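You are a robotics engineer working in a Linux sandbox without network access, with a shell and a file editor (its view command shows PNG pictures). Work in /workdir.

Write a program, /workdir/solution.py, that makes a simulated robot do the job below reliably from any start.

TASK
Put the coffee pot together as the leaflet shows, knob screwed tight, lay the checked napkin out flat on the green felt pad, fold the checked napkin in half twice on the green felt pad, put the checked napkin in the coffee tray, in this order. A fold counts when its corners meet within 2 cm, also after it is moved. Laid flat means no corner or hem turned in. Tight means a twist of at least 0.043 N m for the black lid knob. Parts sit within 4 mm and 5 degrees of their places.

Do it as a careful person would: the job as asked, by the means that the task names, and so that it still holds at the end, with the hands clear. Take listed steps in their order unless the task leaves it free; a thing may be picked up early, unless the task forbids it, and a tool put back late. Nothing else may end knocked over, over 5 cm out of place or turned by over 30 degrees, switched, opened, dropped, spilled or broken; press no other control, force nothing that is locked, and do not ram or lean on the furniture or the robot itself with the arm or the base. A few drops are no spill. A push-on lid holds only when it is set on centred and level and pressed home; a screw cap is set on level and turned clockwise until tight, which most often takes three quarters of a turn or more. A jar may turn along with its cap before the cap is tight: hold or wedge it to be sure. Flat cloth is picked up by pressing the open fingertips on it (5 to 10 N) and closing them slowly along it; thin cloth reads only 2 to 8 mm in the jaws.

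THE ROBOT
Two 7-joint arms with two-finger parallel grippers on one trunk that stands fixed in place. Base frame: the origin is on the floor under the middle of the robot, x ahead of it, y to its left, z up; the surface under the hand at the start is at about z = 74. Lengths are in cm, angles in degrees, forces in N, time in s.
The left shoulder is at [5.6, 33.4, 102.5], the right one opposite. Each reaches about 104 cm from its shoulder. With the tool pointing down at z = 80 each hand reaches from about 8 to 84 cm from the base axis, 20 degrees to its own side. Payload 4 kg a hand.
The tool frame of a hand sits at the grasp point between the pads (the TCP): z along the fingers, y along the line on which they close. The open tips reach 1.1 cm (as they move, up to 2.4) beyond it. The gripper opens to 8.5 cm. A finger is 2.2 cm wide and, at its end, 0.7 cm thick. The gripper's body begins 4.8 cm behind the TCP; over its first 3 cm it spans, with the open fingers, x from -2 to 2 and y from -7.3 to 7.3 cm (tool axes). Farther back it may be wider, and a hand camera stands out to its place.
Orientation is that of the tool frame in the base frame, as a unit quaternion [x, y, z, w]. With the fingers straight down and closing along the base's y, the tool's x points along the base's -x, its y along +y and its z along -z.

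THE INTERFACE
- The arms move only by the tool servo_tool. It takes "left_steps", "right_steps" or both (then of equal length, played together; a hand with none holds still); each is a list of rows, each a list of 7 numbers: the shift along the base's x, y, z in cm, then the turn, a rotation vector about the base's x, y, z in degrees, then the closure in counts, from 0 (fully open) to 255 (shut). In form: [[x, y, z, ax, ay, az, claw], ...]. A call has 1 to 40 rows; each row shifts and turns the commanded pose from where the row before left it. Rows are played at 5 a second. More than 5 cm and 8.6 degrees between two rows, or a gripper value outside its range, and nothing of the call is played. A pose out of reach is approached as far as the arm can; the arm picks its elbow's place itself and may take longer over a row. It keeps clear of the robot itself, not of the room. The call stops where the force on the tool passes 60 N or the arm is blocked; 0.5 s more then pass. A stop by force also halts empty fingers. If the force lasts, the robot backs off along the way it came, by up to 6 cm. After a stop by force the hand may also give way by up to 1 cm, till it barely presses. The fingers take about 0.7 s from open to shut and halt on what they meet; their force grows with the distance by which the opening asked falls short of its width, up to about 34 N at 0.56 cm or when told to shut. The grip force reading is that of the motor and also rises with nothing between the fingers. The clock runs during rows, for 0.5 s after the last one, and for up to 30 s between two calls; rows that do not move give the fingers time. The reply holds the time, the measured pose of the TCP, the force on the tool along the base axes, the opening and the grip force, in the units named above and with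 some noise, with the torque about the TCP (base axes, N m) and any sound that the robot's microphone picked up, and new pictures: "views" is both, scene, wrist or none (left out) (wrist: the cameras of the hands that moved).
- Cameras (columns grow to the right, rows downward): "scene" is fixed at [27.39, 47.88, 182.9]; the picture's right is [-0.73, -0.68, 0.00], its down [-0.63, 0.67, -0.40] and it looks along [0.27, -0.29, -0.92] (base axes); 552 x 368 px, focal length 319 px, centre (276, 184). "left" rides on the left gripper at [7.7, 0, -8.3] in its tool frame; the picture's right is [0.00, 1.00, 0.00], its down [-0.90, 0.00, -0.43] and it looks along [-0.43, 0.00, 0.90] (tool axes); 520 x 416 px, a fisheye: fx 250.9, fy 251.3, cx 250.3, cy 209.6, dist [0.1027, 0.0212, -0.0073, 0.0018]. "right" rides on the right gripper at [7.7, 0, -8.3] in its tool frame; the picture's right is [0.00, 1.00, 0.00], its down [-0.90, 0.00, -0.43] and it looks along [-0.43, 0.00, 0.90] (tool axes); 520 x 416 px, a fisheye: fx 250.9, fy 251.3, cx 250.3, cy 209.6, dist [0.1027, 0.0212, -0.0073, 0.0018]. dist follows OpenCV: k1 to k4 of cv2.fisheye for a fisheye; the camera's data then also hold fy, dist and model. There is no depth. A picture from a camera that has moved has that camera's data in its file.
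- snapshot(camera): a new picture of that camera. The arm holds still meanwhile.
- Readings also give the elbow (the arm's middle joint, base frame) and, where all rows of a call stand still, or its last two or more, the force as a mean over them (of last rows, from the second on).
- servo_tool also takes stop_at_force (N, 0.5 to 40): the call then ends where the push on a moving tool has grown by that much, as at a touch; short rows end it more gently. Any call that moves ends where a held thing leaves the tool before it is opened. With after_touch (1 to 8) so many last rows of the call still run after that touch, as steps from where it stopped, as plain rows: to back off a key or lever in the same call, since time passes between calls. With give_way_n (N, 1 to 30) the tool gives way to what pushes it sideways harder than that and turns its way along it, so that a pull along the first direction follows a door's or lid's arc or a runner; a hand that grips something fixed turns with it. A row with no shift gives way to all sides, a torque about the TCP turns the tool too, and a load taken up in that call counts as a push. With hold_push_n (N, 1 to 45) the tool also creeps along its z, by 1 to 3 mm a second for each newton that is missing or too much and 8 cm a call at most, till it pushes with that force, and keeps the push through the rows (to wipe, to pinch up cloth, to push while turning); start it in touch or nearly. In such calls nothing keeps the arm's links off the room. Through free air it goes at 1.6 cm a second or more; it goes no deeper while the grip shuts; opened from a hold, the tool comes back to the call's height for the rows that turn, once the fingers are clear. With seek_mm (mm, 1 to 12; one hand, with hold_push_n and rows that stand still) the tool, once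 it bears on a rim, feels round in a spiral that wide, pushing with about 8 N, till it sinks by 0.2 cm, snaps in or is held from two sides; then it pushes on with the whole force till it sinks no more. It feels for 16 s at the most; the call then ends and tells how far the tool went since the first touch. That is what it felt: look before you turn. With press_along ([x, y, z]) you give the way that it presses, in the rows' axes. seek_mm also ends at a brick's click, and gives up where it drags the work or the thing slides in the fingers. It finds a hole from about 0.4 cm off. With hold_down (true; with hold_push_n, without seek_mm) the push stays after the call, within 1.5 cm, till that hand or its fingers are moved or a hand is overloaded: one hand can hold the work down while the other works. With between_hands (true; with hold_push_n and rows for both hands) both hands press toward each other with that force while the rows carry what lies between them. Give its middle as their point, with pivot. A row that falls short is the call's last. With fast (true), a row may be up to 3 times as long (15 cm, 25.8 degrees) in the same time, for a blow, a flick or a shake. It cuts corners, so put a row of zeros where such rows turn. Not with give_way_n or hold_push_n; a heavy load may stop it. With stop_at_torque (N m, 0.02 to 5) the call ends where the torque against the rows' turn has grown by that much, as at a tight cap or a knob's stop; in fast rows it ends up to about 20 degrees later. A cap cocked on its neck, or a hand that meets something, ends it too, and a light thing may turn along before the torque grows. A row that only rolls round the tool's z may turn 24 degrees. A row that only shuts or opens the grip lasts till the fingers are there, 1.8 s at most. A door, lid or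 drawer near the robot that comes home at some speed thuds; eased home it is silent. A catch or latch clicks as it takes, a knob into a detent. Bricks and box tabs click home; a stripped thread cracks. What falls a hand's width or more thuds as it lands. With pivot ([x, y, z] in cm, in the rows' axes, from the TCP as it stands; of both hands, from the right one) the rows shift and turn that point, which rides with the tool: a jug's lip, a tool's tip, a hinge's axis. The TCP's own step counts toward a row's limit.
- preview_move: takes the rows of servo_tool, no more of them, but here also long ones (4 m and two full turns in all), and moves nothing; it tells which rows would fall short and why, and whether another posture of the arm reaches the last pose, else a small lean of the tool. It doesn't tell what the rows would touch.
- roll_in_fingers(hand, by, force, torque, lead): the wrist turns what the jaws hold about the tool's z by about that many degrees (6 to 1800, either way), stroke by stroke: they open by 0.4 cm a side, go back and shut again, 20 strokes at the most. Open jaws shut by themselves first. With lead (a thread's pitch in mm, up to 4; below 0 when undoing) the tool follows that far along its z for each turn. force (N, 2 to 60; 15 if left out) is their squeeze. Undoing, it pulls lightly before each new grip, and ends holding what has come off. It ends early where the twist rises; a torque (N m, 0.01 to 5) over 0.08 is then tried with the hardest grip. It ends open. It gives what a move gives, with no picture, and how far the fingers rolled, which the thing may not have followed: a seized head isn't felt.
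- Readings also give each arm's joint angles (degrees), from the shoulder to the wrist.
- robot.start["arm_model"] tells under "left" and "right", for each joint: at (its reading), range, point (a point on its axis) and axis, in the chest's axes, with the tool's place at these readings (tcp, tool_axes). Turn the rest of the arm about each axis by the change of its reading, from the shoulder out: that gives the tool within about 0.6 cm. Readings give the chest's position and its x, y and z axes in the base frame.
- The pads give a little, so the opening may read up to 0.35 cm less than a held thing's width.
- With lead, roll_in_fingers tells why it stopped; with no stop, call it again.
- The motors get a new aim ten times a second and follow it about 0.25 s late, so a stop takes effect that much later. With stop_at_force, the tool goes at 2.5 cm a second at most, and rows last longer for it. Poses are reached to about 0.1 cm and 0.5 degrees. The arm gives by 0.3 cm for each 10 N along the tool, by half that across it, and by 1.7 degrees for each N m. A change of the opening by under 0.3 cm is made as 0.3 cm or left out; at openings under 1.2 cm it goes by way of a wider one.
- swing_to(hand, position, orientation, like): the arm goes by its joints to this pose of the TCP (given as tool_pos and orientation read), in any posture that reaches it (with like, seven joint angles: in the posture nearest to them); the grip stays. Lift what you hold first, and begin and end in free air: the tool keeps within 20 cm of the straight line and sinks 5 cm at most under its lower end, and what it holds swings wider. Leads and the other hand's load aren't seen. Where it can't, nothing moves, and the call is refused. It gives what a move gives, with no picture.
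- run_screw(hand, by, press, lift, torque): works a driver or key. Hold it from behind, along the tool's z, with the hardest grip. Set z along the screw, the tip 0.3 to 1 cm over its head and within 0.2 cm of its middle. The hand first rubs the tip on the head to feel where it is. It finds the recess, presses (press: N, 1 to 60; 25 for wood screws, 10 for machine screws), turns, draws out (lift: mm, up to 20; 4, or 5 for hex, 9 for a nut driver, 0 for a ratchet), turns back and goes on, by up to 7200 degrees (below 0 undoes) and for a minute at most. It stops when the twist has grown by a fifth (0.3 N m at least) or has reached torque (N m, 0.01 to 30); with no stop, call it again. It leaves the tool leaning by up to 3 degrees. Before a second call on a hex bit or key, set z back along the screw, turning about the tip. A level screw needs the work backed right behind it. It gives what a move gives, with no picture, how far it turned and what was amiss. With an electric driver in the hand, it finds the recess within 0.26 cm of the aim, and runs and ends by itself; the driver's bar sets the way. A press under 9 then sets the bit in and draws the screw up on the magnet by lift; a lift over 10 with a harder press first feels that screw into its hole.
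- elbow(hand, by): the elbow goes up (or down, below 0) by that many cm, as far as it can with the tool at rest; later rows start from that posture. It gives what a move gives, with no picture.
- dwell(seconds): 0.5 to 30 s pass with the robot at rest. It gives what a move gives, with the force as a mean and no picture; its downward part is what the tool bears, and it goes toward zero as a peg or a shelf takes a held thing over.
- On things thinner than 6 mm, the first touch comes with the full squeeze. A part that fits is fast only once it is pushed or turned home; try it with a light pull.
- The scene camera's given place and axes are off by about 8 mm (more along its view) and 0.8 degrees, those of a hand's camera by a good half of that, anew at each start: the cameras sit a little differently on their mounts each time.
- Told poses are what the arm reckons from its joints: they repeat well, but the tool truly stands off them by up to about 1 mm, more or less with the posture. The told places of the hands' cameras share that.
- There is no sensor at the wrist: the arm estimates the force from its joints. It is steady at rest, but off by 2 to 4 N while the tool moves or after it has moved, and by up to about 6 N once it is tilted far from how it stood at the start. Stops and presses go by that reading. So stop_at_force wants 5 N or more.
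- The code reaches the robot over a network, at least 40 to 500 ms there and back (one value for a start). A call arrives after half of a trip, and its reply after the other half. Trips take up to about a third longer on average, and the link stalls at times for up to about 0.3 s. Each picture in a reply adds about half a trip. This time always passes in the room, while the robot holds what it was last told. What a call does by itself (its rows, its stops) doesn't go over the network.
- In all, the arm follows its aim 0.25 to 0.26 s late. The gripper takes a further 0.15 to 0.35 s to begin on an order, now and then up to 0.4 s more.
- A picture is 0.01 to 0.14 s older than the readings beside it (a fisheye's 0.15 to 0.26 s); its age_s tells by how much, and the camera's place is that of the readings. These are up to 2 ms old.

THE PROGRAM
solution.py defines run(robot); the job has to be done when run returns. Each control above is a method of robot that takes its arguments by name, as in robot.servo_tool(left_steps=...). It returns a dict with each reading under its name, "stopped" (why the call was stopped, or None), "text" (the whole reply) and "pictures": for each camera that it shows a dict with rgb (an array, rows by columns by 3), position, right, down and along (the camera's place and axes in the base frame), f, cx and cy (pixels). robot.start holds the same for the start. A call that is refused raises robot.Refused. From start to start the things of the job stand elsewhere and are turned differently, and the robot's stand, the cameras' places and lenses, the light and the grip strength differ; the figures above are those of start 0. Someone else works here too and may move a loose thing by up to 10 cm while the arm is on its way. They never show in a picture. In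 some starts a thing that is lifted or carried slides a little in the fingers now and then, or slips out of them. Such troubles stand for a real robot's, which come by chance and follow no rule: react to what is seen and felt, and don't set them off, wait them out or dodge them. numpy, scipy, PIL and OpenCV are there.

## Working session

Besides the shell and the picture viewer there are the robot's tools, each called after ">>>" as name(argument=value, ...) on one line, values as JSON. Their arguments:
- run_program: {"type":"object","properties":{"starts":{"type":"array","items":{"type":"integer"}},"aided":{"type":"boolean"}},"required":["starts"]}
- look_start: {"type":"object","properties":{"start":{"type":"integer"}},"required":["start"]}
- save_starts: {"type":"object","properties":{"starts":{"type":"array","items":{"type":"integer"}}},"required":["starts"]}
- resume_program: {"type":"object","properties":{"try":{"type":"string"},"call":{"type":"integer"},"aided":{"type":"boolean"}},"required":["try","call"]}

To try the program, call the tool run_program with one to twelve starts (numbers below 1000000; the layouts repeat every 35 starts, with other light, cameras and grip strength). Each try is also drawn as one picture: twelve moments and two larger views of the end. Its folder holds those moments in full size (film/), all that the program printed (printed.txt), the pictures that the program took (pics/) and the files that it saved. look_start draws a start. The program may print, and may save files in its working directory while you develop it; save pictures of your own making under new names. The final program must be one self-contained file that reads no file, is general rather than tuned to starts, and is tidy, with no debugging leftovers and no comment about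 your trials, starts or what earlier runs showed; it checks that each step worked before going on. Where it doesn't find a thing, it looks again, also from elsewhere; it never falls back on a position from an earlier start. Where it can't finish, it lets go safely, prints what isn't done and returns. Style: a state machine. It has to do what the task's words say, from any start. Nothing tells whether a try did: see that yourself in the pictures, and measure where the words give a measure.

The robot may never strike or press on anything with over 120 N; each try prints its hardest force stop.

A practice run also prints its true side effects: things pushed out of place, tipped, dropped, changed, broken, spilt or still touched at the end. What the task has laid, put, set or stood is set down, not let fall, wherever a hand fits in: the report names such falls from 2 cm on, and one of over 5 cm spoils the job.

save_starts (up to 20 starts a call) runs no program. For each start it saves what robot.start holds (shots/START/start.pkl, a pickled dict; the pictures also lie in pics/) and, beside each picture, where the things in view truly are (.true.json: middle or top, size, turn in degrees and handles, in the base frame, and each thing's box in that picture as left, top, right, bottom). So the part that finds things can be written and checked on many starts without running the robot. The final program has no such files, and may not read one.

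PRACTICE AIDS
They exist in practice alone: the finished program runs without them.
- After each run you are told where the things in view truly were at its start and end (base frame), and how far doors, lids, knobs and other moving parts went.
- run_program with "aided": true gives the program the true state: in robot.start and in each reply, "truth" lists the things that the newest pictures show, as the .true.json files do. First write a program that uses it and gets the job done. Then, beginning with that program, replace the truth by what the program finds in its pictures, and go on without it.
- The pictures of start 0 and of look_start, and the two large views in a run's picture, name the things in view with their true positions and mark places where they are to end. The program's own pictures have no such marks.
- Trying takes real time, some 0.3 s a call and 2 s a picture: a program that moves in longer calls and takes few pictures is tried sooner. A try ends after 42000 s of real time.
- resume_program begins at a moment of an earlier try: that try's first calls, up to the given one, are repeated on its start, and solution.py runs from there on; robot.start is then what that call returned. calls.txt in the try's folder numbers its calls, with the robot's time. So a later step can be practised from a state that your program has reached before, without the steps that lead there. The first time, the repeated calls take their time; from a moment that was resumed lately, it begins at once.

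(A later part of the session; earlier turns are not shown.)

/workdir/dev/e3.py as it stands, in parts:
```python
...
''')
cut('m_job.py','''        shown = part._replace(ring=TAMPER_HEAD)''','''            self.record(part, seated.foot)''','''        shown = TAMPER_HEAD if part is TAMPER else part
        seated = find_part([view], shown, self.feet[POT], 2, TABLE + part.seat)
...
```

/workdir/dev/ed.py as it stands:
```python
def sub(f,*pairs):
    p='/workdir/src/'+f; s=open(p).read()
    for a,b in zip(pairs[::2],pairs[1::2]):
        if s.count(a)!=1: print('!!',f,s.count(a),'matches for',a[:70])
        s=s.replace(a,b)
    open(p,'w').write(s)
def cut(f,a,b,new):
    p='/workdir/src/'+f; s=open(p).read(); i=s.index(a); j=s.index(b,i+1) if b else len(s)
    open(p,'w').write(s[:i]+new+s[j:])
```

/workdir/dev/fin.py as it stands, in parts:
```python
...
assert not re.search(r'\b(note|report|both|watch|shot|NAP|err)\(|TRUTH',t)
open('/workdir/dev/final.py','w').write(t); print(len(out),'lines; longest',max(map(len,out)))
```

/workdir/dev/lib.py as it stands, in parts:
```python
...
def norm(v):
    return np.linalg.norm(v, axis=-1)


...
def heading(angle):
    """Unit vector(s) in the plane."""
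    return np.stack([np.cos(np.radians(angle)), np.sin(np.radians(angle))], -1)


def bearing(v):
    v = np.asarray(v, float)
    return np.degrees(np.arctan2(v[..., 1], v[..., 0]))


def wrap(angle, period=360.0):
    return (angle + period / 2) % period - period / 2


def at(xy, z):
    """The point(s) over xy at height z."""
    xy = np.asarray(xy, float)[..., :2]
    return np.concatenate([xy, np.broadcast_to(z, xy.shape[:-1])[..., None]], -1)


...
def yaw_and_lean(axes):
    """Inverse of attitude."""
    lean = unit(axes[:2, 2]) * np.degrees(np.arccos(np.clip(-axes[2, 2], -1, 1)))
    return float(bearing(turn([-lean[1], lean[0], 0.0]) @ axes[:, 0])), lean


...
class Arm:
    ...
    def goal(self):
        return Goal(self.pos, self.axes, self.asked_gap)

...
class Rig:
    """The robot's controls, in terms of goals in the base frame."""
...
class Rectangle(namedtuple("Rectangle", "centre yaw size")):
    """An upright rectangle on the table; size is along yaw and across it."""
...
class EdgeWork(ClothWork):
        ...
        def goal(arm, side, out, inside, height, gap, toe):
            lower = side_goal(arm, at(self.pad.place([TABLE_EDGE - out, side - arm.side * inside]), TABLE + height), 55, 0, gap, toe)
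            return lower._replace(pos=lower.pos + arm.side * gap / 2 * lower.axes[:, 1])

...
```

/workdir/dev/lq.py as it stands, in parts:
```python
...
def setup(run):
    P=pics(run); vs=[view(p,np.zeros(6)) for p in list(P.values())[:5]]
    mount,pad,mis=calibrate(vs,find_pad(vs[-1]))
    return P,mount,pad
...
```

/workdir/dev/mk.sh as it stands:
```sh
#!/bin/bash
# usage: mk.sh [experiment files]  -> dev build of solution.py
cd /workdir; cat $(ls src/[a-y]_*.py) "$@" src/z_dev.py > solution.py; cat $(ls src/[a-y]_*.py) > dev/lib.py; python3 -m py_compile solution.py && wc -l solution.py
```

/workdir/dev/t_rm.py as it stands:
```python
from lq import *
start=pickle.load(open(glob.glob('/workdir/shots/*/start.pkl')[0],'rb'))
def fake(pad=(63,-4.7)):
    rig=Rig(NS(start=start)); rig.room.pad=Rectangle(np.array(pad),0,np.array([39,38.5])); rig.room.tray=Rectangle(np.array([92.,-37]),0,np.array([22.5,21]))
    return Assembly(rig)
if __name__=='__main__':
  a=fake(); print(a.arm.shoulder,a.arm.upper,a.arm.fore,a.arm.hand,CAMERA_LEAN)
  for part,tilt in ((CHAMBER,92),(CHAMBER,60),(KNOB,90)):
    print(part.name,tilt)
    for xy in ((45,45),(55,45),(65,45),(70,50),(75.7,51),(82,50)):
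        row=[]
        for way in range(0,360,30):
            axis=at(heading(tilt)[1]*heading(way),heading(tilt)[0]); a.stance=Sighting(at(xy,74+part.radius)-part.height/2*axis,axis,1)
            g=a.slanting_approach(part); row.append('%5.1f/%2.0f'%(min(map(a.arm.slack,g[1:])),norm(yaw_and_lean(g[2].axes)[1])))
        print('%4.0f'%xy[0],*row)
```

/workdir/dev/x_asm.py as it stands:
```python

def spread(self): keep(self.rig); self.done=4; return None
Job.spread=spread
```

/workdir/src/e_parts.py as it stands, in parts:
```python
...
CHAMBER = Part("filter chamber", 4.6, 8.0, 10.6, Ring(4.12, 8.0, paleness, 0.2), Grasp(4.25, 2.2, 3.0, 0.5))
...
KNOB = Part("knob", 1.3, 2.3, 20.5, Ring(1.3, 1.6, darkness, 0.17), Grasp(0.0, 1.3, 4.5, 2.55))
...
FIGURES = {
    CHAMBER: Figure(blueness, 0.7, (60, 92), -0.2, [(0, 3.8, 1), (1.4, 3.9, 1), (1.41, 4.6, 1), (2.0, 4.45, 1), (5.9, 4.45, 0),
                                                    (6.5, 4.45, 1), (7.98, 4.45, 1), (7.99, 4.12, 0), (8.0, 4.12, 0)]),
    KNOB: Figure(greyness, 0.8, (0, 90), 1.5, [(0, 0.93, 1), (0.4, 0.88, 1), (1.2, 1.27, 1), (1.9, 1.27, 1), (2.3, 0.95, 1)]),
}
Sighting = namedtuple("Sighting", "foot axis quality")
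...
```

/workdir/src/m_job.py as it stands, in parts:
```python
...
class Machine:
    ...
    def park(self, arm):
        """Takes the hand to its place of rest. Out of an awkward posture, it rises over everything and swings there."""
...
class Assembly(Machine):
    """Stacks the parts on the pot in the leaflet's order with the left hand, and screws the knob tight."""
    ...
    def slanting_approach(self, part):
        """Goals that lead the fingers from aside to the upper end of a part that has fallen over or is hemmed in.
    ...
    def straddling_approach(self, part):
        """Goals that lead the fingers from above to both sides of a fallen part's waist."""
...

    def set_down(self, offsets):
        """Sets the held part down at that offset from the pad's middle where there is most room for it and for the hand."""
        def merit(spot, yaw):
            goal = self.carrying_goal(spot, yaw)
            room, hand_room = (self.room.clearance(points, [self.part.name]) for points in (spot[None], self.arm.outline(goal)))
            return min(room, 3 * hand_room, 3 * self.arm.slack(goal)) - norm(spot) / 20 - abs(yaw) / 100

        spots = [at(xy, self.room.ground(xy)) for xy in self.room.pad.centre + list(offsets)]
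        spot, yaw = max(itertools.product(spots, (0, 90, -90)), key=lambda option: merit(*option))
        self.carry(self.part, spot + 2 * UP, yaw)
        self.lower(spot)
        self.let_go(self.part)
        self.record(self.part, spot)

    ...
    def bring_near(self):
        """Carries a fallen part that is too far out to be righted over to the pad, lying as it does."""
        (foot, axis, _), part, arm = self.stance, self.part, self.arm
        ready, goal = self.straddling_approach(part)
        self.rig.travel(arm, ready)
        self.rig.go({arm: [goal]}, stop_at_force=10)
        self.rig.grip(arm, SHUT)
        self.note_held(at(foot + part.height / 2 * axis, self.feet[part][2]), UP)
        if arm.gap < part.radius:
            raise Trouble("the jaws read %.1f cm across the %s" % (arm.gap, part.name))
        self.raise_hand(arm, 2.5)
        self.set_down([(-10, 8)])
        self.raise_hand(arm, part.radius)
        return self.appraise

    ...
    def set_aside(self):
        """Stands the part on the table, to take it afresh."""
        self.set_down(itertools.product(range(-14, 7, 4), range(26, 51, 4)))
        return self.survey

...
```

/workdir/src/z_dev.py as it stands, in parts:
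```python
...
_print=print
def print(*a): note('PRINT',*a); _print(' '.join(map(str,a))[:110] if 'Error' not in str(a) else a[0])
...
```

```bash
cd /workdir; grep -n "def tip_length" -B12 -A32 src/b_view.py; cat dev/lq.py; cat dev/t_22b.py
```

```text
1-
2-
3-# ---------------------------------------------------------------- the hand and its camera
4-
5-OPEN, SHUT = 8.53, 0.0
6-CAMERA_AT = np.array([7.7, 0.0, -8.3])
7-CAMERA_LEAN = 40  # the hand may lean so far with its camera underneath before that nears the table
8-
9-Goal = namedtuple("Goal", "pos axes gap", defaults=(None, None, None))
10-
11-
12:def tip_length(gap):
13-    """How far the fingertips reach beyond the TCP: they swing on links of 5.7 cm."""
14-    return 2.4 - 5.715 + np.sqrt(5.715 ** 2 - (gap / 2 - 0.62) ** 2)
15-
16-
17-def box_points(xs, ys, zs, count=3):
18-    return np.array(list(itertools.product(*(np.linspace(*span, count) for span in (xs, ys, zs)))))
19-
20-
21-def gripper_solids(gap, count=3):
22-    """Convex pieces of the gripper as points in the tool frame: body, fingertips, fingers and links."""
23-    half, tip = gap / 2, tip_length(gap)
24-    solids = [box_points((-3.2, 3.2), (-4.0, 4.0), (-12.0, -7.0), count)]
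25-    for side in ([1, 1, 1], [1, -1, 1]):
26-        knuckle = box_points((-1.5, 1.5), (half, half + 3.0), (tip - 5.8, tip - 4.2), count)
27-        solids += [side * box_points((-1.1, 1.1), (half, half + 0.8), (tip - 4.0, tip), count),
28-                   side * np.r_[box_points((-1.1, 1.1), (half, half + 1.4), (tip - 2.5, tip - 1.5), count), knuckle],
29-                   side * np.r_[box_points((-2.0, 2.0), (0.6, 6.8), (-9.5, -8.0), count), knuckle]]
30-    return solids
31-
32-
33-class View:
34-    """A picture from a hand's fisheye camera, with the correction of that camera's mount."""
35-
36-    def __init__(self, picture, arm):
37-        self.rgb = np.ascontiguousarray(picture["rgb"], np.uint8)
38-        self.focal = np.array([picture["f"], picture["fy"]])
39-        self.middle = np.array([picture["cx"], picture["cy"]]) - 0.5
40-        self.lens = np.r_[np.array(picture["dist"])[::-1], 1.0]
41-        u, _, v = np.linalg.svd(np.c_[picture["right"], picture["down"], picture["along"]])
42-        self.told = np.array(picture["position"], float), u @ v
43-        self.tool = Goal(arm.pos, arm.axes, arm.gap)
44-        self.remount(arm.mount)
"""left-hand views from an unaided run's pics, on the dev lib"""
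from ld import *
import json,os
from types import SimpleNamespace as NS
from PIL import Image
CAM=np.c_[[0,1,0],[-0.9026,0,-0.4305],[-0.4305,0,0.9026]]
def pics(run,hand='left'):
    d=glob.glob('/workdir/runs/%s'%run)[0]+'/pics/'; out={}
    for f in sorted([f for f in os.listdir(d) if f.endswith(hand+'.png')],key=lambda f:int(f.split('_')[0])):
        p=json.load(open(d+f[:-3]+'json')); p['file']=d+f; n=int(f.split('_')[0])
        if n: out[n]=p
    return out
def view(p,mount,gap=OPEN):
    p=dict(p,rgb=np.array(Image.open(p['file']).convert('RGB')))
    ax=np.c_[p['right'],p['down'],p['along']]@CAM.T
    return View(p,NS(pos=np.array(p['position'])-ax@CAMERA_AT,axes=ax,gap=gap,mount=mount))
def setup(run):
    P=pics(run); vs=[view(p,np.zeros(6)) for p in list(P.values())[:5]]
    mount,pad,mis=calibrate(vs,find_pad(vs[-1]))
    return P,mount,pad
def sheet(ims,n=3,f='/tmp/o1.png'):
    ims=list(ims)
    while len(ims)%n: ims.append(ims[0]*0)
    Image.fromarray(np.vstack([np.hstack(ims[i:i+n]) for i in range(0,len(ims),n)])).save(f)
from t_rm import *
P,m,pad=setup('117_start22'); a=fake(); arm=a.arm
for k in (207,209,211):
    v=view(P[k],m); print(k,v.tool.pos,yaw_and_lean(v.tool.axes))
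arm.pos,arm.axes=v.tool.pos-4*v.tool.axes[:,2]+5*UP,v.tool.axes
print([round(float(arm.slack(g)),1) for g in goals_between(arm,arm.goal,a.rest_goal(arm),10)])
```

```bash
cd /workdir; dev/mk.sh dev/x_asm.py; cd dev; cat > t_rm2.py <<'EOF'
from t_rm import *
for pad in ((63,-4.7),(63,10.2)):
  a=fake(pad); print('pad',pad)
  for part,tilt in ((CHAMBER,92),(CHAMBER,60),(KNOB,90)):
    print(part.name,tilt)
    for xy in ((pad[0]-10,pad[1]+8),(45,45),(65,45),(70,50),(75.7,51),(82,50),(85,60)):
        row=[]
        for way in range(0,360,30):
            axis=at(heading(tilt)[1]*heading(way),heading(tilt)[0])
            rise = max(radius * heading(tilt)[1] - height * axis[2] for height, radius, _ in FIGURES[part].profile)
            a.stance=Sighting(at(at(xy,0)-part.height/2*axis,74+rise),axis,1); a.feet[part]=at(xy,74)
            g=a.slanting_approach(part); s=min(map(a.arm.slack,g[1:]))
            if s>=0: row.append('    ok  '); continue
            try:
                g=a.straddling_approach(part); row.append('%5.1f/%2.0f'%(min(map(a.arm.slack,g)),norm(yaw_and_lean(g[1].axes)[1])))
            except ValueError: row.append('  none  ')
        print('%4.0f'%xy[0],*row)
EOF
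python3 t_rm2.py
```

```text
2273 solution.py
pad (63, -4.7)
filter chamber 92
  53  12.1/ 2     ok       ok       ok       ok       ok       ok       ok       ok       ok    12.1/ 2  12.0/ 2
  45     ok       ok       ok       ok       ok       ok       ok     7.2/ 2     ok       ok       ok       ok  
  65  13.6/ 2  13.5/ 2  12.7/ 2     ok       ok       ok       ok       ok       ok       ok       ok    12.9/ 2
  70   7.7/ 2   7.7/ 2   7.0/ 2     ok       ok       ok       ok       ok       ok       ok       ok     7.0/ 2
  76   2.1/ 2   2.1/ 2   1.4/ 2   5.3/ 8     ok       ok       ok       ok       ok       ok     5.4/ 8   1.4/ 2
  82   2.9/ 8   2.7/ 8   3.3/16   4.0/16     ok       ok       ok       ok       ok       ok     4.1/16   0.4/ 8
  85   2.3/18   2.9/18   1.4/18   2.5/24   1.1/24     ok       ok       ok       ok     0.1/24   2.6/24   0.9/24
filter chamber 60
  53     ok       ok       ok       ok       ok       ok       ok       ok       ok       ok       ok       ok  
  45     ok       ok       ok       ok       ok       ok       ok       ok       ok       ok       ok       ok  
  65     ok       ok       ok       ok       ok       ok       ok       ok       ok       ok       ok       ok  
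  70     ok       ok       ok       ok       ok       ok       ok       ok       ok       ok       ok       ok  
  76   1.1/30   1.3/30   9.8/30     ok       ok       ok       ok       ok       ok       ok       ok     9.4/30
  82   3.2/30   4.1/30   6.7/30   5.7/34     ok       ok       ok       ok       ok       ok     3.0/31   8.1/30
  85   7.4/30   6.0/30   3.0/30   2.3/34  -4.0/38     ok       ok       ok       ok    -7.0/38   3.9/38   0.8/30
knob 90
  53     ok       ok       ok       ok       ok       ok       ok       ok       ok       ok       ok       ok  
  45     ok       ok       ok       ok       ok       ok       ok       ok       ok       ok       ok       ok  
  65  11.8/ 0  11.8/ 0     ok       ok       ok       ok       ok       ok       ok       ok       ok    11.8/ 0
  70   5.8/ 0   5.8/ 0   5.9/ 0     ok       ok       ok       ok       ok       ok       ok       ok     5.9/ 0
  76   1.2/ 8   1.3/ 8   3.7/ 8   0.4/ 0     ok       ok       ok       ok       ok       ok     0.3/ 0   3.7/ 8
  82   5.5/20   5.2/20   1.9/20  -0.7/ 8  -0.6/ 8     ok       ok       ok       ok    -0.5/ 8  -0.8/ 8   2.6/20
  85   4.4/30   5.0/30   0.7/30  -6.5/ 8  -6.1/ 8     ok       ok       ok       ok    -6.2/ 8  -6.3/ 8  -1.0/30
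pad (63, 10.2)
filter chamber 92
  53     ok       ok       ok       ok       ok       ok       ok       ok       ok       ok       ok       ok  
  45     ok       ok       ok       ok       ok       ok       ok     7.2/ 2     ok       ok       ok       ok  
  65  13.6/ 2  13.5/ 2  12.7/ 2     ok       ok       ok       ok       ok       ok       ok       ok    12.9/ 2
  70   7.7/ 2   7.7/ 2   7.0/ 2     ok       ok       ok       ok       ok       ok       ok       ok     7.0/ 2
  76   2.1/ 2   2.1/ 2   1.4/ 2   5.3/ 8     ok       ok       ok       ok       ok       ok     5.4/ 8   1.4/ 2
  82   2.9/ 8   2.7/ 8   3.3/16   4.0/16     ok       ok       ok       ok       ok       ok     4.1/16   0.4/ 8
  85   2.3/18   2.9/18   1.4/18   2.5/24   1.1/24     ok       ok       ok       ok     0.1/24   2.6/24   0.9/24
filter chamber 60
  53     ok       ok       ok       ok       ok       ok       ok       ok       ok       ok       ok       ok  
  45     ok       ok       ok       ok       ok       ok       ok       ok       ok       ok       ok       ok  
  65     ok       ok       ok       ok       ok       ok       ok       ok       ok       ok       ok       ok  
  70     ok       ok       ok       ok       ok       ok       ok       ok       ok       ok       ok       ok  
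  76   1.1/30   1.3/30   9.8/30     ok       ok       ok       ok       ok       ok       ok       ok     9.4/30
  82   3.2/30   4.1/30   6.7/30   5.7/34     ok       ok       ok       ok       ok       ok     3.0/31   8.1/30
  85   7.4/30   6.0/30   4.4/34   6.3/38  -4.0/38     ok       ok       ok       ok    -7.0/38   3.9/38   0.8/30
knob 90
  53     ok       ok       ok       ok       ok       ok       ok       ok       ok       ok       ok       ok  
  45     ok       ok       ok       ok       ok       ok       ok       ok       ok       ok       ok       ok  
  65  11.8/ 0  11.8/ 0     ok       ok       ok       ok       ok       ok       ok       ok       ok    11.8/ 0
  70   5.8/ 0   5.8/ 0   5.9/ 0     ok       ok       ok       ok       ok       ok       ok       ok     5.9/ 0
  76   1.2/ 8   1.3/ 8   3.7/ 8   0.4/ 0     ok       ok       ok       ok       ok       ok     0.3/ 0   3.7/ 8
  82   5.5/20   5.2/20   1.9/20  -0.7/ 8  -0.6/ 8     ok       ok       ok       ok    -0.5/ 8  -0.8/ 8   2.6/20
  85   4.4/30   5.0/30   0.7/30  -6.5/ 8  -6.1/ 8     ok       ok       ok       ok    -6.2/ 8  -6.3/ 8  -1.0/30
```

```bash
cd /workdir; cat > /tmp/e1.py <<'EOF'
import sys; sys.path.insert(0,'/workdir/dev')
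from ed import *
sub('m_job.py','''    def set_down(self, offsets):
        """Sets the held part down at that offset from the pad's middle where there is most room for it and for the hand."""
''','''    def set_down(self, offsets, yaws):
        """Sets the held part down at the offset from the pad's middle, and with the yaw, that leave most room."""
''','''itertools.product(spots, (0, 90, -90))''','''itertools.product(spots, yaws)''',
'''range(26, 51, 4)))
        return self.survey''','''range(26, 51, 4)), (0, 90, -90))
        return self.survey''',
'''self.set_down([(-10, 8)])''','''self.set_down([(-8, 8)], wrap(yaw_and_lean(goal.axes)[0] - bearing(axis) + np.array([150, 180, 210])))''',
'''over to the pad, lying as it does."""''','''over to the pad, with its top toward the robot."""')
EOF
python3 /tmp/e1.py; cat > dev/t_k22.py <<'EOF'
from lq import *
import lp
P,m,pad=setup('117_start22'); print([np.round(a,3).tolist() for a in pad], m.round(3).tolist())
EOF
cd dev; python3 t_k22.py; head -c 900 lp.py; sed -n 30,56p ../runs/117_start22/calls.txt | tr '\n' ';'
```

```text
[[62.971, -4.721], 0.134, [38.805, 38.344]] [0.227, -0.368, 0.612, -0.481, 0.129, -0.332]
"""views from an unaided run's pics"""
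import json,os,sys,glob
from final import *
from types import SimpleNamespace as NS
from PIL import Image
CAM=np.c_[[0,1,0],[-0.9026,0,-0.4305],[-0.4305,0,0.9026]]
def pics(run):
    d=glob.glob('/workdir/runs/%s*'%run)[0]+'/pics/'
    out=[]
    for f in sorted([f for f in os.listdir(d) if f.endswith('png') and 'scene' not in f],key=lambda f:int(f.split('_')[0])):
        p=json.load(open(d+f[:-3]+'json')); p['file']=d+f; p['n']=int(f.split('_')[0]); p['hand']=f[:-4].split('_')[1]; out.append(p)
    return out
def view(p,mount):
    p=dict(p,rgb=np.array(Image.open(p['file']).convert('RGB')))
    ax=np.c_[p['right'],p['down'],p['along']]@CAM.T
    return View(p,NS(pos=np.array(p['position'])-ax@CAMERA_AT,axes=ax,gap=OPEN,mount=mount))
def setup(run):
    P=[p for p in pics(run) if p['n']>0]; R=[p for p in P if p['hand']=='right']
    vs=[view(p,np.30 68.8 s snapshot;31 70.8 s servo_tool;32 70.9 s snapshot;33 72.9 s servo_tool;34 73.0 s snapshot;35 77.5 s servo_tool;36 77.5 s snapshot;37 80.0 s servo_tool;38 80.1 s snapshot;39 82.9 s servo_tool;40 83.0 s snapshot;41 85.0 s servo_tool;42 85.0 s snapshot;43 87.1 s servo_tool;44 88.4 s servo_tool;45 88.5 s snapshot;46 89.7 s servo_tool;47 91.8 s servo_tool;48 93.4 s servo_tool;49 94.5 s servo_tool;50 95.9 s servo_tool;51 98.8 s servo_tool;52 98.8 s snapshot;53 100.9 s servo_tool;54 100.9 s snapshot;55 103.0 s servo_tool;56 103.0 s snapshot;  File "/tmp/e1.py", line 12
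    '''over to the pad, lying as it does."""''','''over to the pad, with its top toward the robot."""')
                                                ^
SyntaxError: unterminated triple-quoted string literal (detected at line 12)
```

```bash
cd /workdir; sed -i "s/toward the robot.\"\"\"')/toward the robot.\"\"\"''')/" /tmp/e1.py; python3 /tmp/e1.py; cat > dev/x_22.py <<'EOF'

def run(robot):
    rig=Rig(robot); r=rig.room
    r.pad=Rectangle(np.array([62.971,-4.721]),0.134,np.array([38.805,38.344])); r.tray=Rectangle(np.array([92.,-37]),0,np.array([22.5,21])); r.napkin=r.pad.centre
    rig.left.mount=np.array([0.227, -0.368, 0.612, -0.481, 0.129, -0.332])
    a=Assembly(rig); _print('done',a.run()); a.park(rig.left)
EOF
cat dev/mk.sh; dev/mk.sh dev/x_22.py
```

```text
#!/bin/bash
# usage: mk.sh [experiment files]  -> dev build of solution.py
cd /workdir; cat $(ls src/[a-y]_*.py) "$@" src/z_dev.py > solution.py; cat $(ls src/[a-y]_*.py) > dev/lib.py; python3 -m py_compile solution.py && wc -l solution.py
2276 solution.py
```

>>> resume_program(try="117_start22", call=51, aided=true)

```text
start 22: the program ran to its end; ended at 589 s after 251 calls; force stops 0; side effects: none; picture: runs/119_start22/film.png
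truly, at the start (base frame, cm): blue enamel pot middle [67.7, 22.2, 80.0], turned 6.0 degrees; filter chamber middle [75.3, 41.7, 78.0], turned -163.0 degrees; coffee tamper middle [61.6, 34.1, 76.7], turned -94.0 degrees; water sieve middle [55.2, 53.0, 74.9], turned -53.0 degrees; enamel lid middle [49.5, 28.7, 75.5], turned 47.0 degrees; black lid knob middle [55.1, 41.5, 75.1], turned 49.0 degrees; checked napkin middle [54.4, -30.7, 76.1], its own corners [[51.5, -20.6, 74.5], [45.9, -26.9, 74.1], [51.7, -31.6, 78.4], [58.1, -24.9, 74.1]], 20% lying open; green felt pad top [63.0, -4.7, 74.4], turned -90.0 degrees; coffee tray top [92.4, -37.0, 74.5], turned -112.0 degrees
truly, at the end (base frame, cm): blue enamel pot middle [67.7, 22.2, 80.0], turned 6.0 degrees; filter chamber middle [67.9, 22.3, 88.6], turned 99.0 degrees; enamel lid middle [67.9, 22.2, 93.5], turned -164.0 degrees; black lid knob middle [67.9, 22.2, 95.7], turned -47.0 degrees; checked napkin middle [54.4, -30.7, 76.1], its own corners [[51.5, -20.6, 74.5], [45.9, -26.9, 74.1], [51.7, -31.6, 78.4], [58.1, -24.9, 74.1]], 20% lying open; green felt pad top [63.0, -4.7, 74.4], turned -90.0 degrees; coffee tray top [92.4, -37.0, 74.5], turned -112.0 degrees
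fetch_out: stopped in row 15 (left hand): the held thing left the tool; the commanded pose is now the measured
offer: stopped in row 5 (left hand): the held thing left the tool; the commanded pose is now the measured one
offer: stopped in row 6 (left hand): the held thing left the tool; the commanded pose is now the measured one
done True
```

```bash
cd /workdir; cat dev/lg.sh; grep -v "^\[[0-9|]*\]    #" runs/119_start22/log.txt | cut -c1-190 | head -120
```

```text
#!/bin/bash
# compact log: lg.sh run [width]
grep -v ' pic ' /workdir/runs/$1/log.txt -h | sed -e 's/servo_tool//; s/ q\[[^]]*\]//g; s/|[0-9]*\] */] /; s/, /,/g; s/  */ /g' -e "s/'//g" | cut -c1-${2:-200}
[0|62] STATE begin 1
[0|62] STATE survey 1
[104|69] survey pot [67.96 22.16 74.  ] 0.61
[104|69] survey lid [49.44 28.7  74.  ] 0.75
[104|69] survey filter chamber [41.84 15.43 74.  ] 0.07
[108|73] closer filter chamber [39.01 12.98 74.  ] 0.05
[108|73] survey water sieve [55.13 52.97 74.  ] 0.86
[108|74] survey tamper [61.55 34.11 74.  ] 0.67
[108|74] survey knob [55.08 41.51 74.  ] 0.64
[108|74] STATE measure_pot 1
[112|77] sight pot [67.94 22.25 74.  ] 0.65
[112|77] STATE appraise 1
[115|81] stance filter chamber [75.72 50.81 74.  ] [ 0.24  0.97 -0.03] 0.95 [0.77 0.95] 0.86
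[115|81] STATE fetch_out 1
[115|81] STATE bring_near 1
[140|104] STATE appraise 2
[145|109] stance filter chamber [54.93  3.24 74.4 ] [-0.88 -0.47 -0.03] 0.95 [0.73 0.95] 0.83
[145|109] STATE fetch_out 2
[162|121] PRINT fetch_out: stopped in row 15 (left hand): the held thing left the tool; the commanded pose is now the measured one
[162|121] STATE recover 1
[165|123] STATE survey 2
[178|136] survey pot [68.   22.16 74.  ] 0.57
[178|136] survey lid [49.43 28.7  74.  ] 0.76
[178|137] survey filter chamber [82.54  5.26 74.  ] 0.05
[183|141] closer filter chamber [86.51  4.93 74.  ] 0.03
[183|142] survey water sieve [55.15 52.97 74.  ] 0.86
[183|142] survey tamper [61.61 34.09 74.  ] 0.46
[183|143] survey knob [55.09 41.54 74.  ] 0.59
[183|143] STATE measure_pot 2
[187|146] sight pot [67.99 22.21 74.  ] 0.66
[187|146] STATE appraise 3
[190|150] stance filter chamber [ 53.5  -12.36  74.4 ] [ 0.1  -0.99 -0.03] 0.92 [0.73 0.92] 0.81
[190|150] STATE fetch_out 3
[190|150] STATE bring_near 2
[209|165] STATE appraise 4
[213|169] stance filter chamber [55.12  3.06 74.4 ] [-0.88 -0.47 -0.03] 0.95 [0.73 0.95] 0.83
[213|169] STATE fetch_out 4
[230|182] righting (-152.0, array([32.66906094, 17.37044782])) 0.77
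[230|184] TRIAL up [0.77, 8.51] [[ 51.5 -20.6  74.5] [ 45.9 -26.9  74.1] [ 51.7 -31.6  78.4] [ 58.1 -24.9  74.1]]
[230|184] STATE set_aside 1
[242|196] STATE survey 3
[254|207] survey pot [67.94 22.1  74.  ] 0.61
[254|207] survey lid [49.48 28.71 74.  ] 0.75
[254|208] survey filter chamber [68.91 45.52 74.  ] 0.65
[254|208] survey water sieve [55.14 52.99 74.  ] 0.85
[254|209] survey tamper [61.48 34.11 74.  ] 0.49
[254|209] survey knob [55.07 41.54 74.  ] 0.59
[254|209] STATE measure_pot 3
[259|213] sight pot [67.94 22.24 74.  ] 0.65
[259|213] STATE appraise 5
[262|216] stance filter chamber [69.06 45.85 74.  ] [ 0.5  -0.87 -0.03] 0.46 [0.4  0.46] 0.45
[262|216] sight filter chamber [68.96 45.48 74.  ] 0.68
[262|216] STATE pick 1
[264|219] sight filter chamber [68.96 45.52 74.  ] 0.62
[266|221] sight filter chamber [68.92 45.43 74.  ] 0.47
[270|223] gripped filter chamber 0.51 nominal [0.01 0.11 0.   0.  ] 0.06
[271|225] STATE offer 1
[275|230] below [-0.01  0.02  0.  ] 0.56
[275|230] slid 0.27
[275|230] held filter chamber 0.51 nominal [-0.06  0.05 -0.33  0.  ]
[275|230] STATE seat 1
[281|237] short 0.29
[284|240] STATE inspect 1
[286|242] inspect filter chamber [ 0.02  0.08 10.6 ] 0.69 ERR [-0.04  0.03  0.    0.  ]
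[286|242] STATE appraise 1
[286|242] STATE pick 1
[291|246] sight tamper [61.59 34.09 74.  ] 0.52
[294|248] gripped tamper 1.60 nominal [-0.01 -0.01  0.05  0.  ] -0.06
[295|249] STATE offer 1
[296|251] PRINT offer: stopped in row 5 (left hand): the held thing left the tool; the commanded pose is now the measured one
[296|251] STATE recover 1
[300|253] STATE survey 1
[308|261] survey pot [67.98 22.31 84.6 ] 0.66
[308|261] survey lid [49.46 28.71 74.  ] 0.76
[308|261] survey water sieve [55.18 53.01 74.  ] 0.86
[308|261] survey tamper [59.63 35.61 74.  ] 0.64
[308|262] survey knob [55.12 41.54 74.  ] 0.64
[308|262] STATE appraise 2
[308|262] STATE pick 2
[312|265] sight tamper [59.61 35.57 74.  ] 0.72
[314|266] sight tamper [59.57 35.57 74.  ] 0.57
[317|269] gripped tamper 1.60 nominal [-0.02 -0.07  0.05  0.  ] 0.15
[318|271] STATE offer 2
[320|272] PRINT offer: stopped in row 6 (left hand): the held thing left the tool; the commanded pose is now the measured one
[320|272] STATE recover 2
[323|275] STATE survey 2
[333|284] survey pot [67.95 22.33 84.6 ] 0.66
[333|285] survey lid [49.46 28.71 74.  ] 0.76
[333|285] survey water sieve [55.15 52.98 74.  ] 0.86
[333|286] survey tamper [57.94 33.62 74.  ] 0.60
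[333|286] survey knob [55.07 41.52 74.  ] 0.60
[333|286] STATE appraise 3
[333|286] STATE pick 3
[339|291] sight tamper [58.   33.58 74.  ] 0.69
[341|293] sight tamper [57.98 33.6  74.  ] 0.59
[344|296] gripped tamper 1.60 nominal [-0.02 -0.02  0.05  0.  ] 0.21
[345|297] STATE offer 3
[348|301] below [-0.    0.03  0.  ] 0.68
[348|301] slid -0.03
[348|301] held tamper 1.60 nominal [0.04 0.06 0.04 0.  ]
[348|301] STATE seat 1
[366|319] short 0.01
[368|320] STATE inspect 1
[370|322] inspect tamper [ 0.03 -0.02 11.  ] 0.84 ERR [-0.03  0.03  0.05  0.  ]
[370|322] STATE appraise 1
[370|322] STATE pick 1
[374|326] sight water sieve [55.18 52.98 74.  ] 0.85
[376|328] sight water sieve [55.24 53.   74.  ] 0.70
[379|331] gripped water sieve 1.15 nominal [0.04 0.05 0.05 0.  ] 0.03
[380|332] STATE offer 1
[384|339] below [ 0.01 -0.02  0.  ] 0.61
[384|339] slid 0.30
[384|339] held water sieve 1.12 nominal [0.04 0.04 0.19 3.  ]
[384|339] STATE seat 1
[398|356] short 0.05
[401|357] STATE inspect 1
[403|359] inspect water sieve [-0.01 -0.02 17.  ] 0.84 ERR [0.03 0.03 0.05 0.  ]
[403|359] STATE appraise 1
[403|359] STATE pick 1
[406|362] sight lid [49.5  28.71 74.  ] 0.75
```

```bash
cd /workdir; dev/lg.sh 119_start22 170 | awk '/STATE bring_near 1/,/STATE recover 1/'; dev/lg.sh 119_start22 170 | awk '/STATE fetch_out 4/,/STATE survey 3/'
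```

```text
[115] STATE bring_near 1
[119] #13 |l [74.78,47.02,86.81] F[0.1,-1.2,0.5] T-0.03 g8.51 E41 
[122] #14 {stop_at_force: 10} |l [74.67,46.82,79.37] F[1.4,0.2,-0.1] T-0.04 g8.51 E41 
[124] #15 |l [74.67,46.83,79.41] F[1.6,0.4,-0.2] T-0.05 g7.87 E41 
[125] #16 |l [74.66,46.8,81.86] F[1.3,0.0,-1.5] T-0.03 g7.87 E41 
[134] #17 |l [58.47,5.33,81.83] F[-0.2,-0.3,-1.6] T-0.01 g7.87 E26 
[134] #18 |l [58.47,5.31,81.87] F[0.0,-0.2,-1.6] T-0.02 g7.87 E26 
[136] #19 {stop_at_force: 7} |l [58.57,5.18,79.78] F[-0.8,-1.0,-0.1] T0.07 g7.87 E26 
[138] #20 |l [58.57,5.2,79.69] F[-0.7,-0.6,1.1] T0.06 g8.51 E26 
[139] #21 |l [58.54,5.22,83.92] F[1.8,-0.8,-0.3] T-0.03 g8.51 E26 
[140] #22 |l [58.58,5.28,88.6] F[1.1,-0.3,0.1] T-0.01 g8.51 E27 
[140] STATE appraise 2
[145] #23 |l [50.27,6.03,95.41] F[2.2,-1.2,0.9] T-0.08 g8.51 E27 
[145] stance filter chamber [54.93 3.24 74.4 ] [-0.88 -0.47 -0.03] 0.95 [0.73 0.95] 0.83
[145] STATE fetch_out 2
[150] #25 |l [50.11,-4.16,91.99] F[-0.1,-0.9,1.6] T-0.08 g3.04 E12 
[156] #26 {stop_at_force: 10} |l [53.23,-2.41,79.19] F[-0.9,0.1,3.0] T-0.23 g3.04 E9 
[158] #27 |l [53.24,-2.4,79.35] F[-1.2,0.3,2.8] T-0.15 g0.8 E9 
[162] #28 |l [50.16,-4.19,92.04] F[-0.3,-0.4,0.9] T-0.01 g0.0 E12 STOP stopped in row 15 (left hand): the held thing left the tool; the commanded pose is now the stopped 
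[162] PRINT fetch_out: stopped in row 15 (left hand): the held thing left the tool; the commanded pose is now the measured one
[162] STATE recover 1
[213] STATE fetch_out 4
[219] #57 |l [50.28,-4.36,92.07] F[1.1,1.2,1.4] T-0.14 g2.94 E12 
[225] #58 {stop_at_force: 10} |l [53.43,-2.6,79.24] F[0.4,-1.2,1.5] T0.08 g2.94 E9 
[226] #59 |l [53.44,-2.58,79.24] F[-0.1,-1.9,1.2] T0.13 g0.77 E9 
[230] #60 |l [50.33,-4.38,92.12] F[-1.5,0.0,-2.0] T-0.26 g0.77 E12 
[230] righting (-152.0,array([32.66906094,17.37044782])) 0.77
[230] TRIAL up [0.77,8.51] [[ 51.5 -20.6 74.5] [ 45.9 -26.9 74.1] [ 51.7 -31.6 78.4] [ 58.1 -24.9 74.1]]
[230] STATE set_aside 1
[238] #62 |l [64.83,44.96,84.09] F[-0.2,0.3,-1.3] T-0.07 g0.77 E13 
[240] #63 {stop_at_force: 7} |l [64.87,44.93,82.23] F[-0.1,1.1,2.7] T0.1 g0.77 E13 
[241] #64 |l [64.86,44.91,82.14] F[0.9,1.1,1.6] T0.14 g2.21 E13 
[242] #65 |l [64.81,44.93,86.34] F[-0.4,1.8,-0.2] T-0.1 g2.21 E14 
[242] STATE survey 3
```

```bash
cd /workdir; cat src/n_cloth.py
```

```text
# ---------------------------------------------------------------- handling the napkin

# A pinch of cloth: the middle between the fingertips, the bearing along which they close, their opening, the roll
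# that sets the finger behind that bearing a little lower, and how far the wrist is to turn afterward.
Nip = namedtuple("Nip", "place across gap roll rotation", defaults=(0.0, 0.0))


def fingertips_at(point, axes, gap):
    """The goal that has the middle between the fingertips over the point, and their edges at its height."""
    return Goal(point - tip_length(gap) * axes[:, 2] + np.abs(axes[2, :2]) @ [1.1, 0.5] * UP, axes, gap)


def holds_cloth(arm):
    return arm.asked_gap == SHUT and 0.05 < arm.gap < 1.5


class ClothWork(Machine):
    """The moves that the machines which handle the napkin share."""

    def __init__(self, rig):
        super().__init__(rig)
        self.pad = rig.room.pad
        self.lookouts = itertools.cycle([self.pad.centre, self.room.tray.centre, *self.pad.place([(-5, -32), (-8, 20)])])

    def ease(self, arm, goal):
        """How well a goal suits the arm; below zero it is out of reach or too near something."""
        camera = (goal.pos + WRIST_AND_CAMERA @ goal.axes.T)[:, 2].min() - PAD_TOP
        return min(arm.slack(goal), self.room.clearance(arm.outline(goal)) - 1.0, camera - 1.0, 2.0)

    def holding_goal(self, arm, tips, yaw, lean=(0, 0)):
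        """The goal with the fingertips there that suits the arm, and leans as nearly as it can by lean."""
        changes = [np.zeros(2)] + [tilt * heading(way) for tilt in (12, 24, 36, 48) for way in range(0, 360, 45)]
        goals = [(norm(change), fingertips_at(tips, attitude(yaw, lean + change), SHUT)) for change in changes
                 if np.isclose(arm.unwound(yaw, tips, lean + change), arm.unwound(yaw, tips, lean))]
        return max(goals, key=lambda option: self.ease(arm, option[1]) - option[0] / 30)[1]

    def hover(self, goals):
        for arm in sorted(goals, key=lambda arm: norm(arm.pos[:2] - self.pad.centre)):
            self.rig.travel(arm, arm.within_reach(goals[arm]._replace(pos=goals[arm].pos + 6 * UP)))

    def check_hold(self, arms):
        if not all(map(holds_cloth, arms)):
            raise Trouble("the fingers do not hold the cloth")

    def bear(self, paths, **options):
        """Carries the cloth along {arm: goals}. Cloth that settles in the jaws stops the robot, so it sets out again."""
        for _ in range(4):
            stopped = self.rig.move(paths, **options)
            if not stopped:
                return
            if max(norm(arm.force) for arm in paths) > 12:
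                break
            paths = {arm: path[int(np.argmin([norm(goal.pos - arm.pos) for goal in path])):] for arm, path in paths.items()}
            paths = {arm: path[-min(map(len, paths.values())):] for arm, path in paths.items()}
        raise Trouble(stopped)

    def release(self, arms):
        """Opens the fingers, with the lower one staying where it is, and draws them back."""
        paths = {}
        for arm in arms:
            opened = arm.pos + 1.3 * arm.axes[2, 1] * arm.axes[:, 1]
            clear = opened - 4.5 * arm.axes[:, 2]
            paths[arm] = [arm.within_reach(Goal(pos, arm.axes, 2.8)) for pos in [opened] * 4 + [clear, clear + 3 * UP]]
        self.bear(paths, step=1.0)

    def shove(self, poses, touches, gap=SHUT, yaw=0):
        """Slides the cloth through the poses (x, y, yaw), pressing lightly at {arm: place on the cloth}."""
        frames = [Rectangle(pose[:2], pose[2], None) for ends in itertools.pairwise(poses) for pose in np.linspace(*ends, 4)]
        paths = {arm: [fingertips_at(at(frame.place(touch), PAD_TOP + 0.25), attitude(frame.yaw + yaw), gap) for frame in frames]
                 for arm, touch in touches.items()}
        self.hover({arm: path[0] for arm, path in paths.items()})
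        self.rig.move({arm: [Goal(path[0].pos + UP), path[0]] for arm, path in paths.items()})
        self.rig.move({arm: [path[0]] * 2 + path for arm, path in paths.items()}, step=1.0, hold_push_n=7)
        self.rig.move({arm: [Goal(arm.pos + 5 * UP)] for arm in paths})

    def view_napkin(self):
        self.park(self.rig.left)
        lean = np.interp(self.room.napkin[0], [64, 88], [8, 30])
        return self.rig.look(self.rig.right, viewpoint(at(self.room.napkin - [4, 0], PAD_TOP), 42, 0, (lean, 0)))

    def look_at_cloth(self):
        """Looks where the napkin is expected, and from there on until all of it is in the picture."""
        for _ in range(4):
            view = self.view_napkin()
            try:
                cloth = Cloth(view, self.room.napkin, self.room)
            except Trouble:
                self.room.napkin = next(self.lookouts)
                continue
            astray, self.room.napkin = norm(cloth.centre - self.room.napkin), cloth.centre
            if astray < (15 if cloth.whole else 4):
                return cloth
        raise Trouble("the napkin is not in sight")

    def abandon(self):
        """Sets down whatever cloth is still held before it lets go."""
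        holders = [arm for arm in self.rig.arms if holds_cloth(arm) and arm.pos[2] > PAD_TOP + 8]
        for height in range(5, 25, 3) if holders else ():
            onto_table = max(self.pad.centre[0] - 8 - min(arm.pos[0] for arm in holders), 0)
            goals = {arm: arm.goal._replace(pos=at(arm.pos[:2] + [onto_table, 0], PAD_TOP + height)) for arm in holders}
            if all(self.ease(arm, goal) > 0 for arm, goal in goals.items()):
                self.rig.move({arm: [goal] for arm, goal in goals.items()}, step=2)
                break
        super().abandon()

    def recover(self):
        self.abandon()
        for arm in self.rig.arms:
            self.park(arm)
        return self.begin


class Spreading(ClothWork):
    """Lifts the napkin by ever better points and lays it out again, until it lies flat on the pad."""

    patience = 48

    def __init__(self, rig):
        super().__init__(rig)
        self.home = self.pad.place([-1, -1.2])
        self.cloth = self.shape = self.plan = None
        self.misses = self.strokes = 0
        self.laid = False
        self.areas = []
        self.chance = np.random.default_rng(0)

    def nip_at(self, tip):
        """A pinch of the very tip, with one finger beside the cloth; after a miss, askew or with both fingers on it."""
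        inside, skew, gap, roll = ((1.6, 0, 4.6, 2.5), (1.5, 25, 5, 2), (1.5, -25, 5, 2), (4, 45, 4, 0))[self.misses % 4]
        return Nip(tip.place + inside * heading(tip.inward + skew * (roll > 0)), tip.inward + skew, gap, roll)

    def worth(self, one, other):
        """How good two tips are to lift the napkin by.

        Best are the two ends of one hem. Where a last flaw persists, those that have trailed so far take their turn.
        """
        span = other.place - one.place
        beside = np.mean((self.cloth.cells - one.place) @ heading(bearing(span) + 90) > 0)
        beside = min(beside, 1 - beside)
        if not 17 < norm(span) < 38 or beside > 0.3:
            return -np.inf
        corners = np.clip((np.array([one.likeness, other.likeness]) - 0.3) / 0.45, 0, 1)
        one_hem = corners.min() * (abs(one.stripes - other.stripes) == 1)
        persists = sum(area > 0.8 * SIDE ** 2 for area in self.areas) > 2
        return (corners.sum() + 0.5 * one_hem - 1.5 * beside + min(norm(span), 30) / 30 + 0.3 * abs(unit(span)[1])
                - (one.place[0] + other.place[0]) / (20 if persists else 400) + 0.2 * max(self.misses - 1, 0) * self.chance.normal())

    def pinch_options(self, arm, nip):
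        """(merit, goal) for each way in which the arm can make the nip."""
        ground = min(self.room.ground(nip.place + out * heading(nip.across)) for out in (-2.5, 2.5))
        for yaw, tilt in itertools.product((nip.across - 90, nip.across + 90), range(-36, 37, 12)):
            lean = tilt * heading(nip.across - 90) + nip.roll * heading(nip.across)
            goal = fingertips_at(at(nip.place, ground + 0.05), attitude(yaw, lean), nip.gap)
            ease = min(arm.slack(goal._replace(pos=goal.pos + 3 * UP)), self.ease(arm, goal))
            wound = abs(arm.unwound(yaw, nip.place) + nip.rotation + 15 * arm.side)
            if ease > 0:
                yield ease - abs(tilt) / 6 - max(wound - 100, 0) / 15, goal

    def plan_pinch(self, nips):
        """The easiest {arm: goal} for the pinches {arm: nip}; None if there is none."""
        plans = []
        for choice in itertools.product(*(self.pinch_options(arm, nip) for arm, nip in nips.items())):
            merits, goals = zip(*choice)
            plans.append((sum(merits), dict(zip(nips, goals))))
        return next((goals for _, goals in sorted(plans, key=lambda plan: -plan[0]) if room_between(goals) > 1), None)

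    def plan_lay(self, one, other):
        """The pinches of two tips, and how far each hand then turns for the napkin to trail toward the robot."""
        for left, right in sorted(((one, other), (other, one)), key=lambda pair: -pair[0].place[1]):
            swing = wrap(90 - bearing(left.place - right.place))
            turned_over = (self.cloth.centre - right.place) @ heading(-swing) > 0
            nips = {self.rig.left: self.nip_at(left), self.rig.right: self.nip_at(right)}
            rotations = {arm: swing - turned_over * np.clip(2 * wrap(nip.across + swing), -80, 80) for arm, nip in nips.items()}
            nips = {arm: nip._replace(rotation=rotations[arm]) for arm, nip in nips.items()}
            if abs(swing) < 115 and (goals := self.plan_pinch(nips)):
                note("plan", swing, turned_over)
                return goals, rotations
        return None

    def pinch(self, goals):
        """Presses the open fingertips on the cloth at {arm: goal}, shuts them slowly and lifts a little."""
        self.misses += 1
        self.hover(goals)
        self.rig.move({arm: [goal._replace(pos=goal.pos + UP), goal] for arm, goal in goals.items()})
        for share in (0.35, 0.0):
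            rows = {arm: [[0.0, 0.0, -0.001 * bool(k), 0.0, 0.0, 0.0, counts(np.interp(k, [0, 5], [arm.gap, share * goal.gap]))]
                          for k in range(8)] for arm, goal in goals.items()}
            self.rig.play(rows, hold_push_n=7)
        self.bear({arm: [Goal(goal.pos + 3 * UP)] for arm, goal in goals.items()}, step=1.5)
        note("pinched", [arm.gap for arm in goals], "variant", self.misses - 1)
        self.check_hold(goals)

    def abreast(self, yaws, width, *stations, shift=(0, 0)):
        """Paths that take the hands, turned to {arm: yaw} and so wide apart, through the stations (ahead on the pad, height)."""
        middle = self.pad.centre + [0, min(14.7 - width / 2, -0.7)] + shift
        return {arm: [self.holding_goal(arm, at(middle + [x, arm.side * width / 2], PAD_TOP + z), yaw) for x, z in stations]
                for arm, yaw in yaws.items()}

    def laying_paths(self, yaws, width):
        """Paths across the pad, shifted where the hands need more room to pass the pot, the tray or each other."""
        options = []
        for shift in sorted(itertools.product((0, -4, -8, -12), (0, -2, -5, 3)), key=norm):
            paths = self.abreast(yaws, width, (-8, 7), (3, 4), (8, 2.5), (13.5, 1), shift=shift)
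            rooms = [room_between(dict(zip(paths, goals))) for goals in zip(*paths.values())]
            rooms += [self.ease(arm, goal._replace(gap=2.8)) for arm, path in paths.items() for goal in path]
            options.append((min(rooms) - norm(shift) / 20, paths))
            note("LANE", shift, np.array([min(rooms)]), np.array(list(yaws.values())))
            if min(rooms) > 0:
                return paths
        return max(options, key=lambda option: option[0])[1]

    # The states.

    def begin(self):
        self.laid = False
        return self.assess

    def assess(self):
        self.cloth = cloth = self.look_at_cloth()
        self.shape = shape = cloth.quadrangle()
        note("CLOTH area", cloth.area, "open", TRUTH.get("checked napkin", {}).get("lies_open"), shape.hems, shape.missing, shape.waviness, TRUTH.get("checked napkin", {}).get("own_corners"))
        if self.laid and np.abs(shape.hems - SIDE).max() < 1.5 and shape.waviness < 1.6 and shape.missing.max() < 3.5:
            astray = norm(shape.centre - self.home) > 1 or abs(shape.yaw) > 2
            if abs(shape.yaw) > 5 or (astray and self.pad.beyond(shape.corners).max() > -1.3):
                return self.square_up
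            if shape.missing.max() < (0.8 + 0.1 * min(self.visits["smooth"], 5) if self.strokes else CURLED) and shape.waviness < 1.0:
                return None
            if shape.missing.max() >= CURLED and self.strokes < 2:
                return self.smooth
        self.strokes = 0
        self.areas.append(cloth.area)
        stuck = len(self.areas) > 3 and max(self.areas[-3:]) < min(self.areas[-4] + 40, 0.7 * SIDE ** 2)
        if cloth.area > 0.31 * SIDE ** 2 and not stuck:
            pairs = [(self.worth(*pair), pair) for pair in itertools.combinations(cloth.tips(), 2)]
            for worth, pair in sorted(pairs, key=lambda option: -option[0]):
                self.plan = np.isfinite(worth) and self.plan_lay(*pair)
                if self.plan:
                    note("PAIR", min(t.likeness for t in pair) > .55, *pair)
                    return self.lay_by_two
        self.areas.clear()
        return self.lay_by_one

    def lay_by_one(self):
        """Hangs the napkin from one tip, which undoes its tangles, and draws it out along the pad."""
        arm, middle = self.rig.right, self.cloth.centre
        tips = sorted(self.cloth.tips(), key=lambda tip: -max(tip.likeness, 0.5) + (self.misses > 1) * self.chance.normal())
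        nips = [self.nip_at(tip)._replace(rotation=wrap(-90 - tip.inward, 180)) for tip in tips]
        inner = sorted(self.cloth.cells[::len(self.cloth.cells) // 40 + 1], key=lambda place: norm(place - middle))
        for nip in nips + [Nip(place, bearing(arm.outward(place)) + 90, 5) for place in inner]:
            if goals := self.plan_pinch({arm: nip}):
                break
        else:
            raise Trouble("no part of the napkin is within reach")
        note("ONE", Tip(nip.place - 1.6 * heading(nip.across), float(nip.across), 0.0, 0))
        self.pinch(goals)
        yaw = yaw_and_lean(arm.axes)[0] + nip.rotation
        end = at(self.pad.centre + [-3, 14], PAD_TOP + 1)
        way = [at(nip.place, PAD_TOP + 36), end + [0, -45, 46], end + [0, -22, 23], end]
        self.bear({arm: [self.holding_goal(arm, point, yaw) for point in way[:2]]}, rest=3)
        self.check_hold([arm])
        self.bear({arm: [self.holding_goal(arm, point, yaw) for point in way[2:]]}, step=3.5)
        self.release([arm])
        self.misses = 0
        self.room.napkin = end[:2] + [0, -18]
        return self.assess

    def lay_by_two(self):
        """Hangs the napkin from two tips, pulls it taut, and draws it onto the pad over the table's edge."""
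        rig, (goals, rotations) = self.rig, self.plan
        self.pinch(goals)
        self.room.napkin = self.pad.centre
        yaws = {arm: arm.unwound(yaw_and_lean(arm.axes)[0], arm.pos) for arm in goals}
        between = (rig.left.pos + rig.right.pos) / 2
        width = max(norm(rig.left.fingertips - rig.right.fingertips) - 2, 17)
        self.bear({arm: [arm.within_reach(Goal(at(0.95 * arm.pos + 0.05 * between, PAD_TOP + 14), arm.axes))] for arm in goals})
        self.check_hold(goals)
        yaws = {arm: np.clip(yaw + rotations[arm] + 15 * arm.side, -135, 135) - 15 * arm.side for arm, yaw in yaws.items()}
        self.bear(self.abreast(yaws, width, (-8, 37)), rest=2)
        self.check_hold(goals)
        rig.move({rig.right: [Goal(rig.right.pos + [0, width - 42, 0])]}, step=0.4, stop_at_force=7)
        width = min(norm(rig.left.fingertips - rig.right.fingertips) - 0.6, 35)
        note("STRETCH", width + 0.6, rig.left.force, rig.right.force)
        self.check_hold(goals)
        self.bear(self.abreast(yaws, width, (TABLE_EDGE - 4, 36), (TABLE_EDGE - 4, 19)), step=3, rest=3)
        self.bear(self.laying_paths(yaws, width), step=2.5)
        self.release(goals)
        self.misses, self.laid = 0, True
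        return self.assess

    def square_up(self):
        """Presses lightly with both hands, and so slides the napkin straight and to the middle of the pad."""
        self.shove([[*self.shape.centre, self.shape.yaw], [*self.home, self.pad.yaw]],
                   {arm: [0, 10 * arm.side] for arm in self.rig.arms})
        self.room.napkin = self.pad.centre
        return self.assess

    def smooth(self):
        """Strokes the curled corners out toward their tips, while the other hand holds the napkin down."""
        for arm, ends in ((self.rig.left, (2, 3)), (self.rig.right, (0, 1))):
            holder = self.rig.other(arm)
            for corner in (self.shape.corners[k] for k in ends if self.shape.missing[k] >= CURLED):
                inward = unit(self.shape.centre - corner)
                goal = self.holding_goal(arm, at(corner, PAD_TOP), wrap(bearing(inward) + 90, 180))
                press = self.holding_goal(holder, at(self.shape.centre + 14 * inward, PAD_TOP - 0.2), 0, (0, -12 * holder.side))
                stations = (7, 1.5), (7, 0.35), (3, 0.35), (0, 0.25), (-1.5, 0.25), (-1.5, 3)
                paths = {arm: [goal._replace(pos=goal.pos + at(inside * inward, height)) for inside, height in stations],
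                         holder: [press._replace(pos=press.pos + height * UP) for _, height in stations]}
                self.hover({hand: path[1] for hand, path in paths.items()})
                self.rig.move(paths, step=1.2)
        self.strokes += 1
        return self.assess
```

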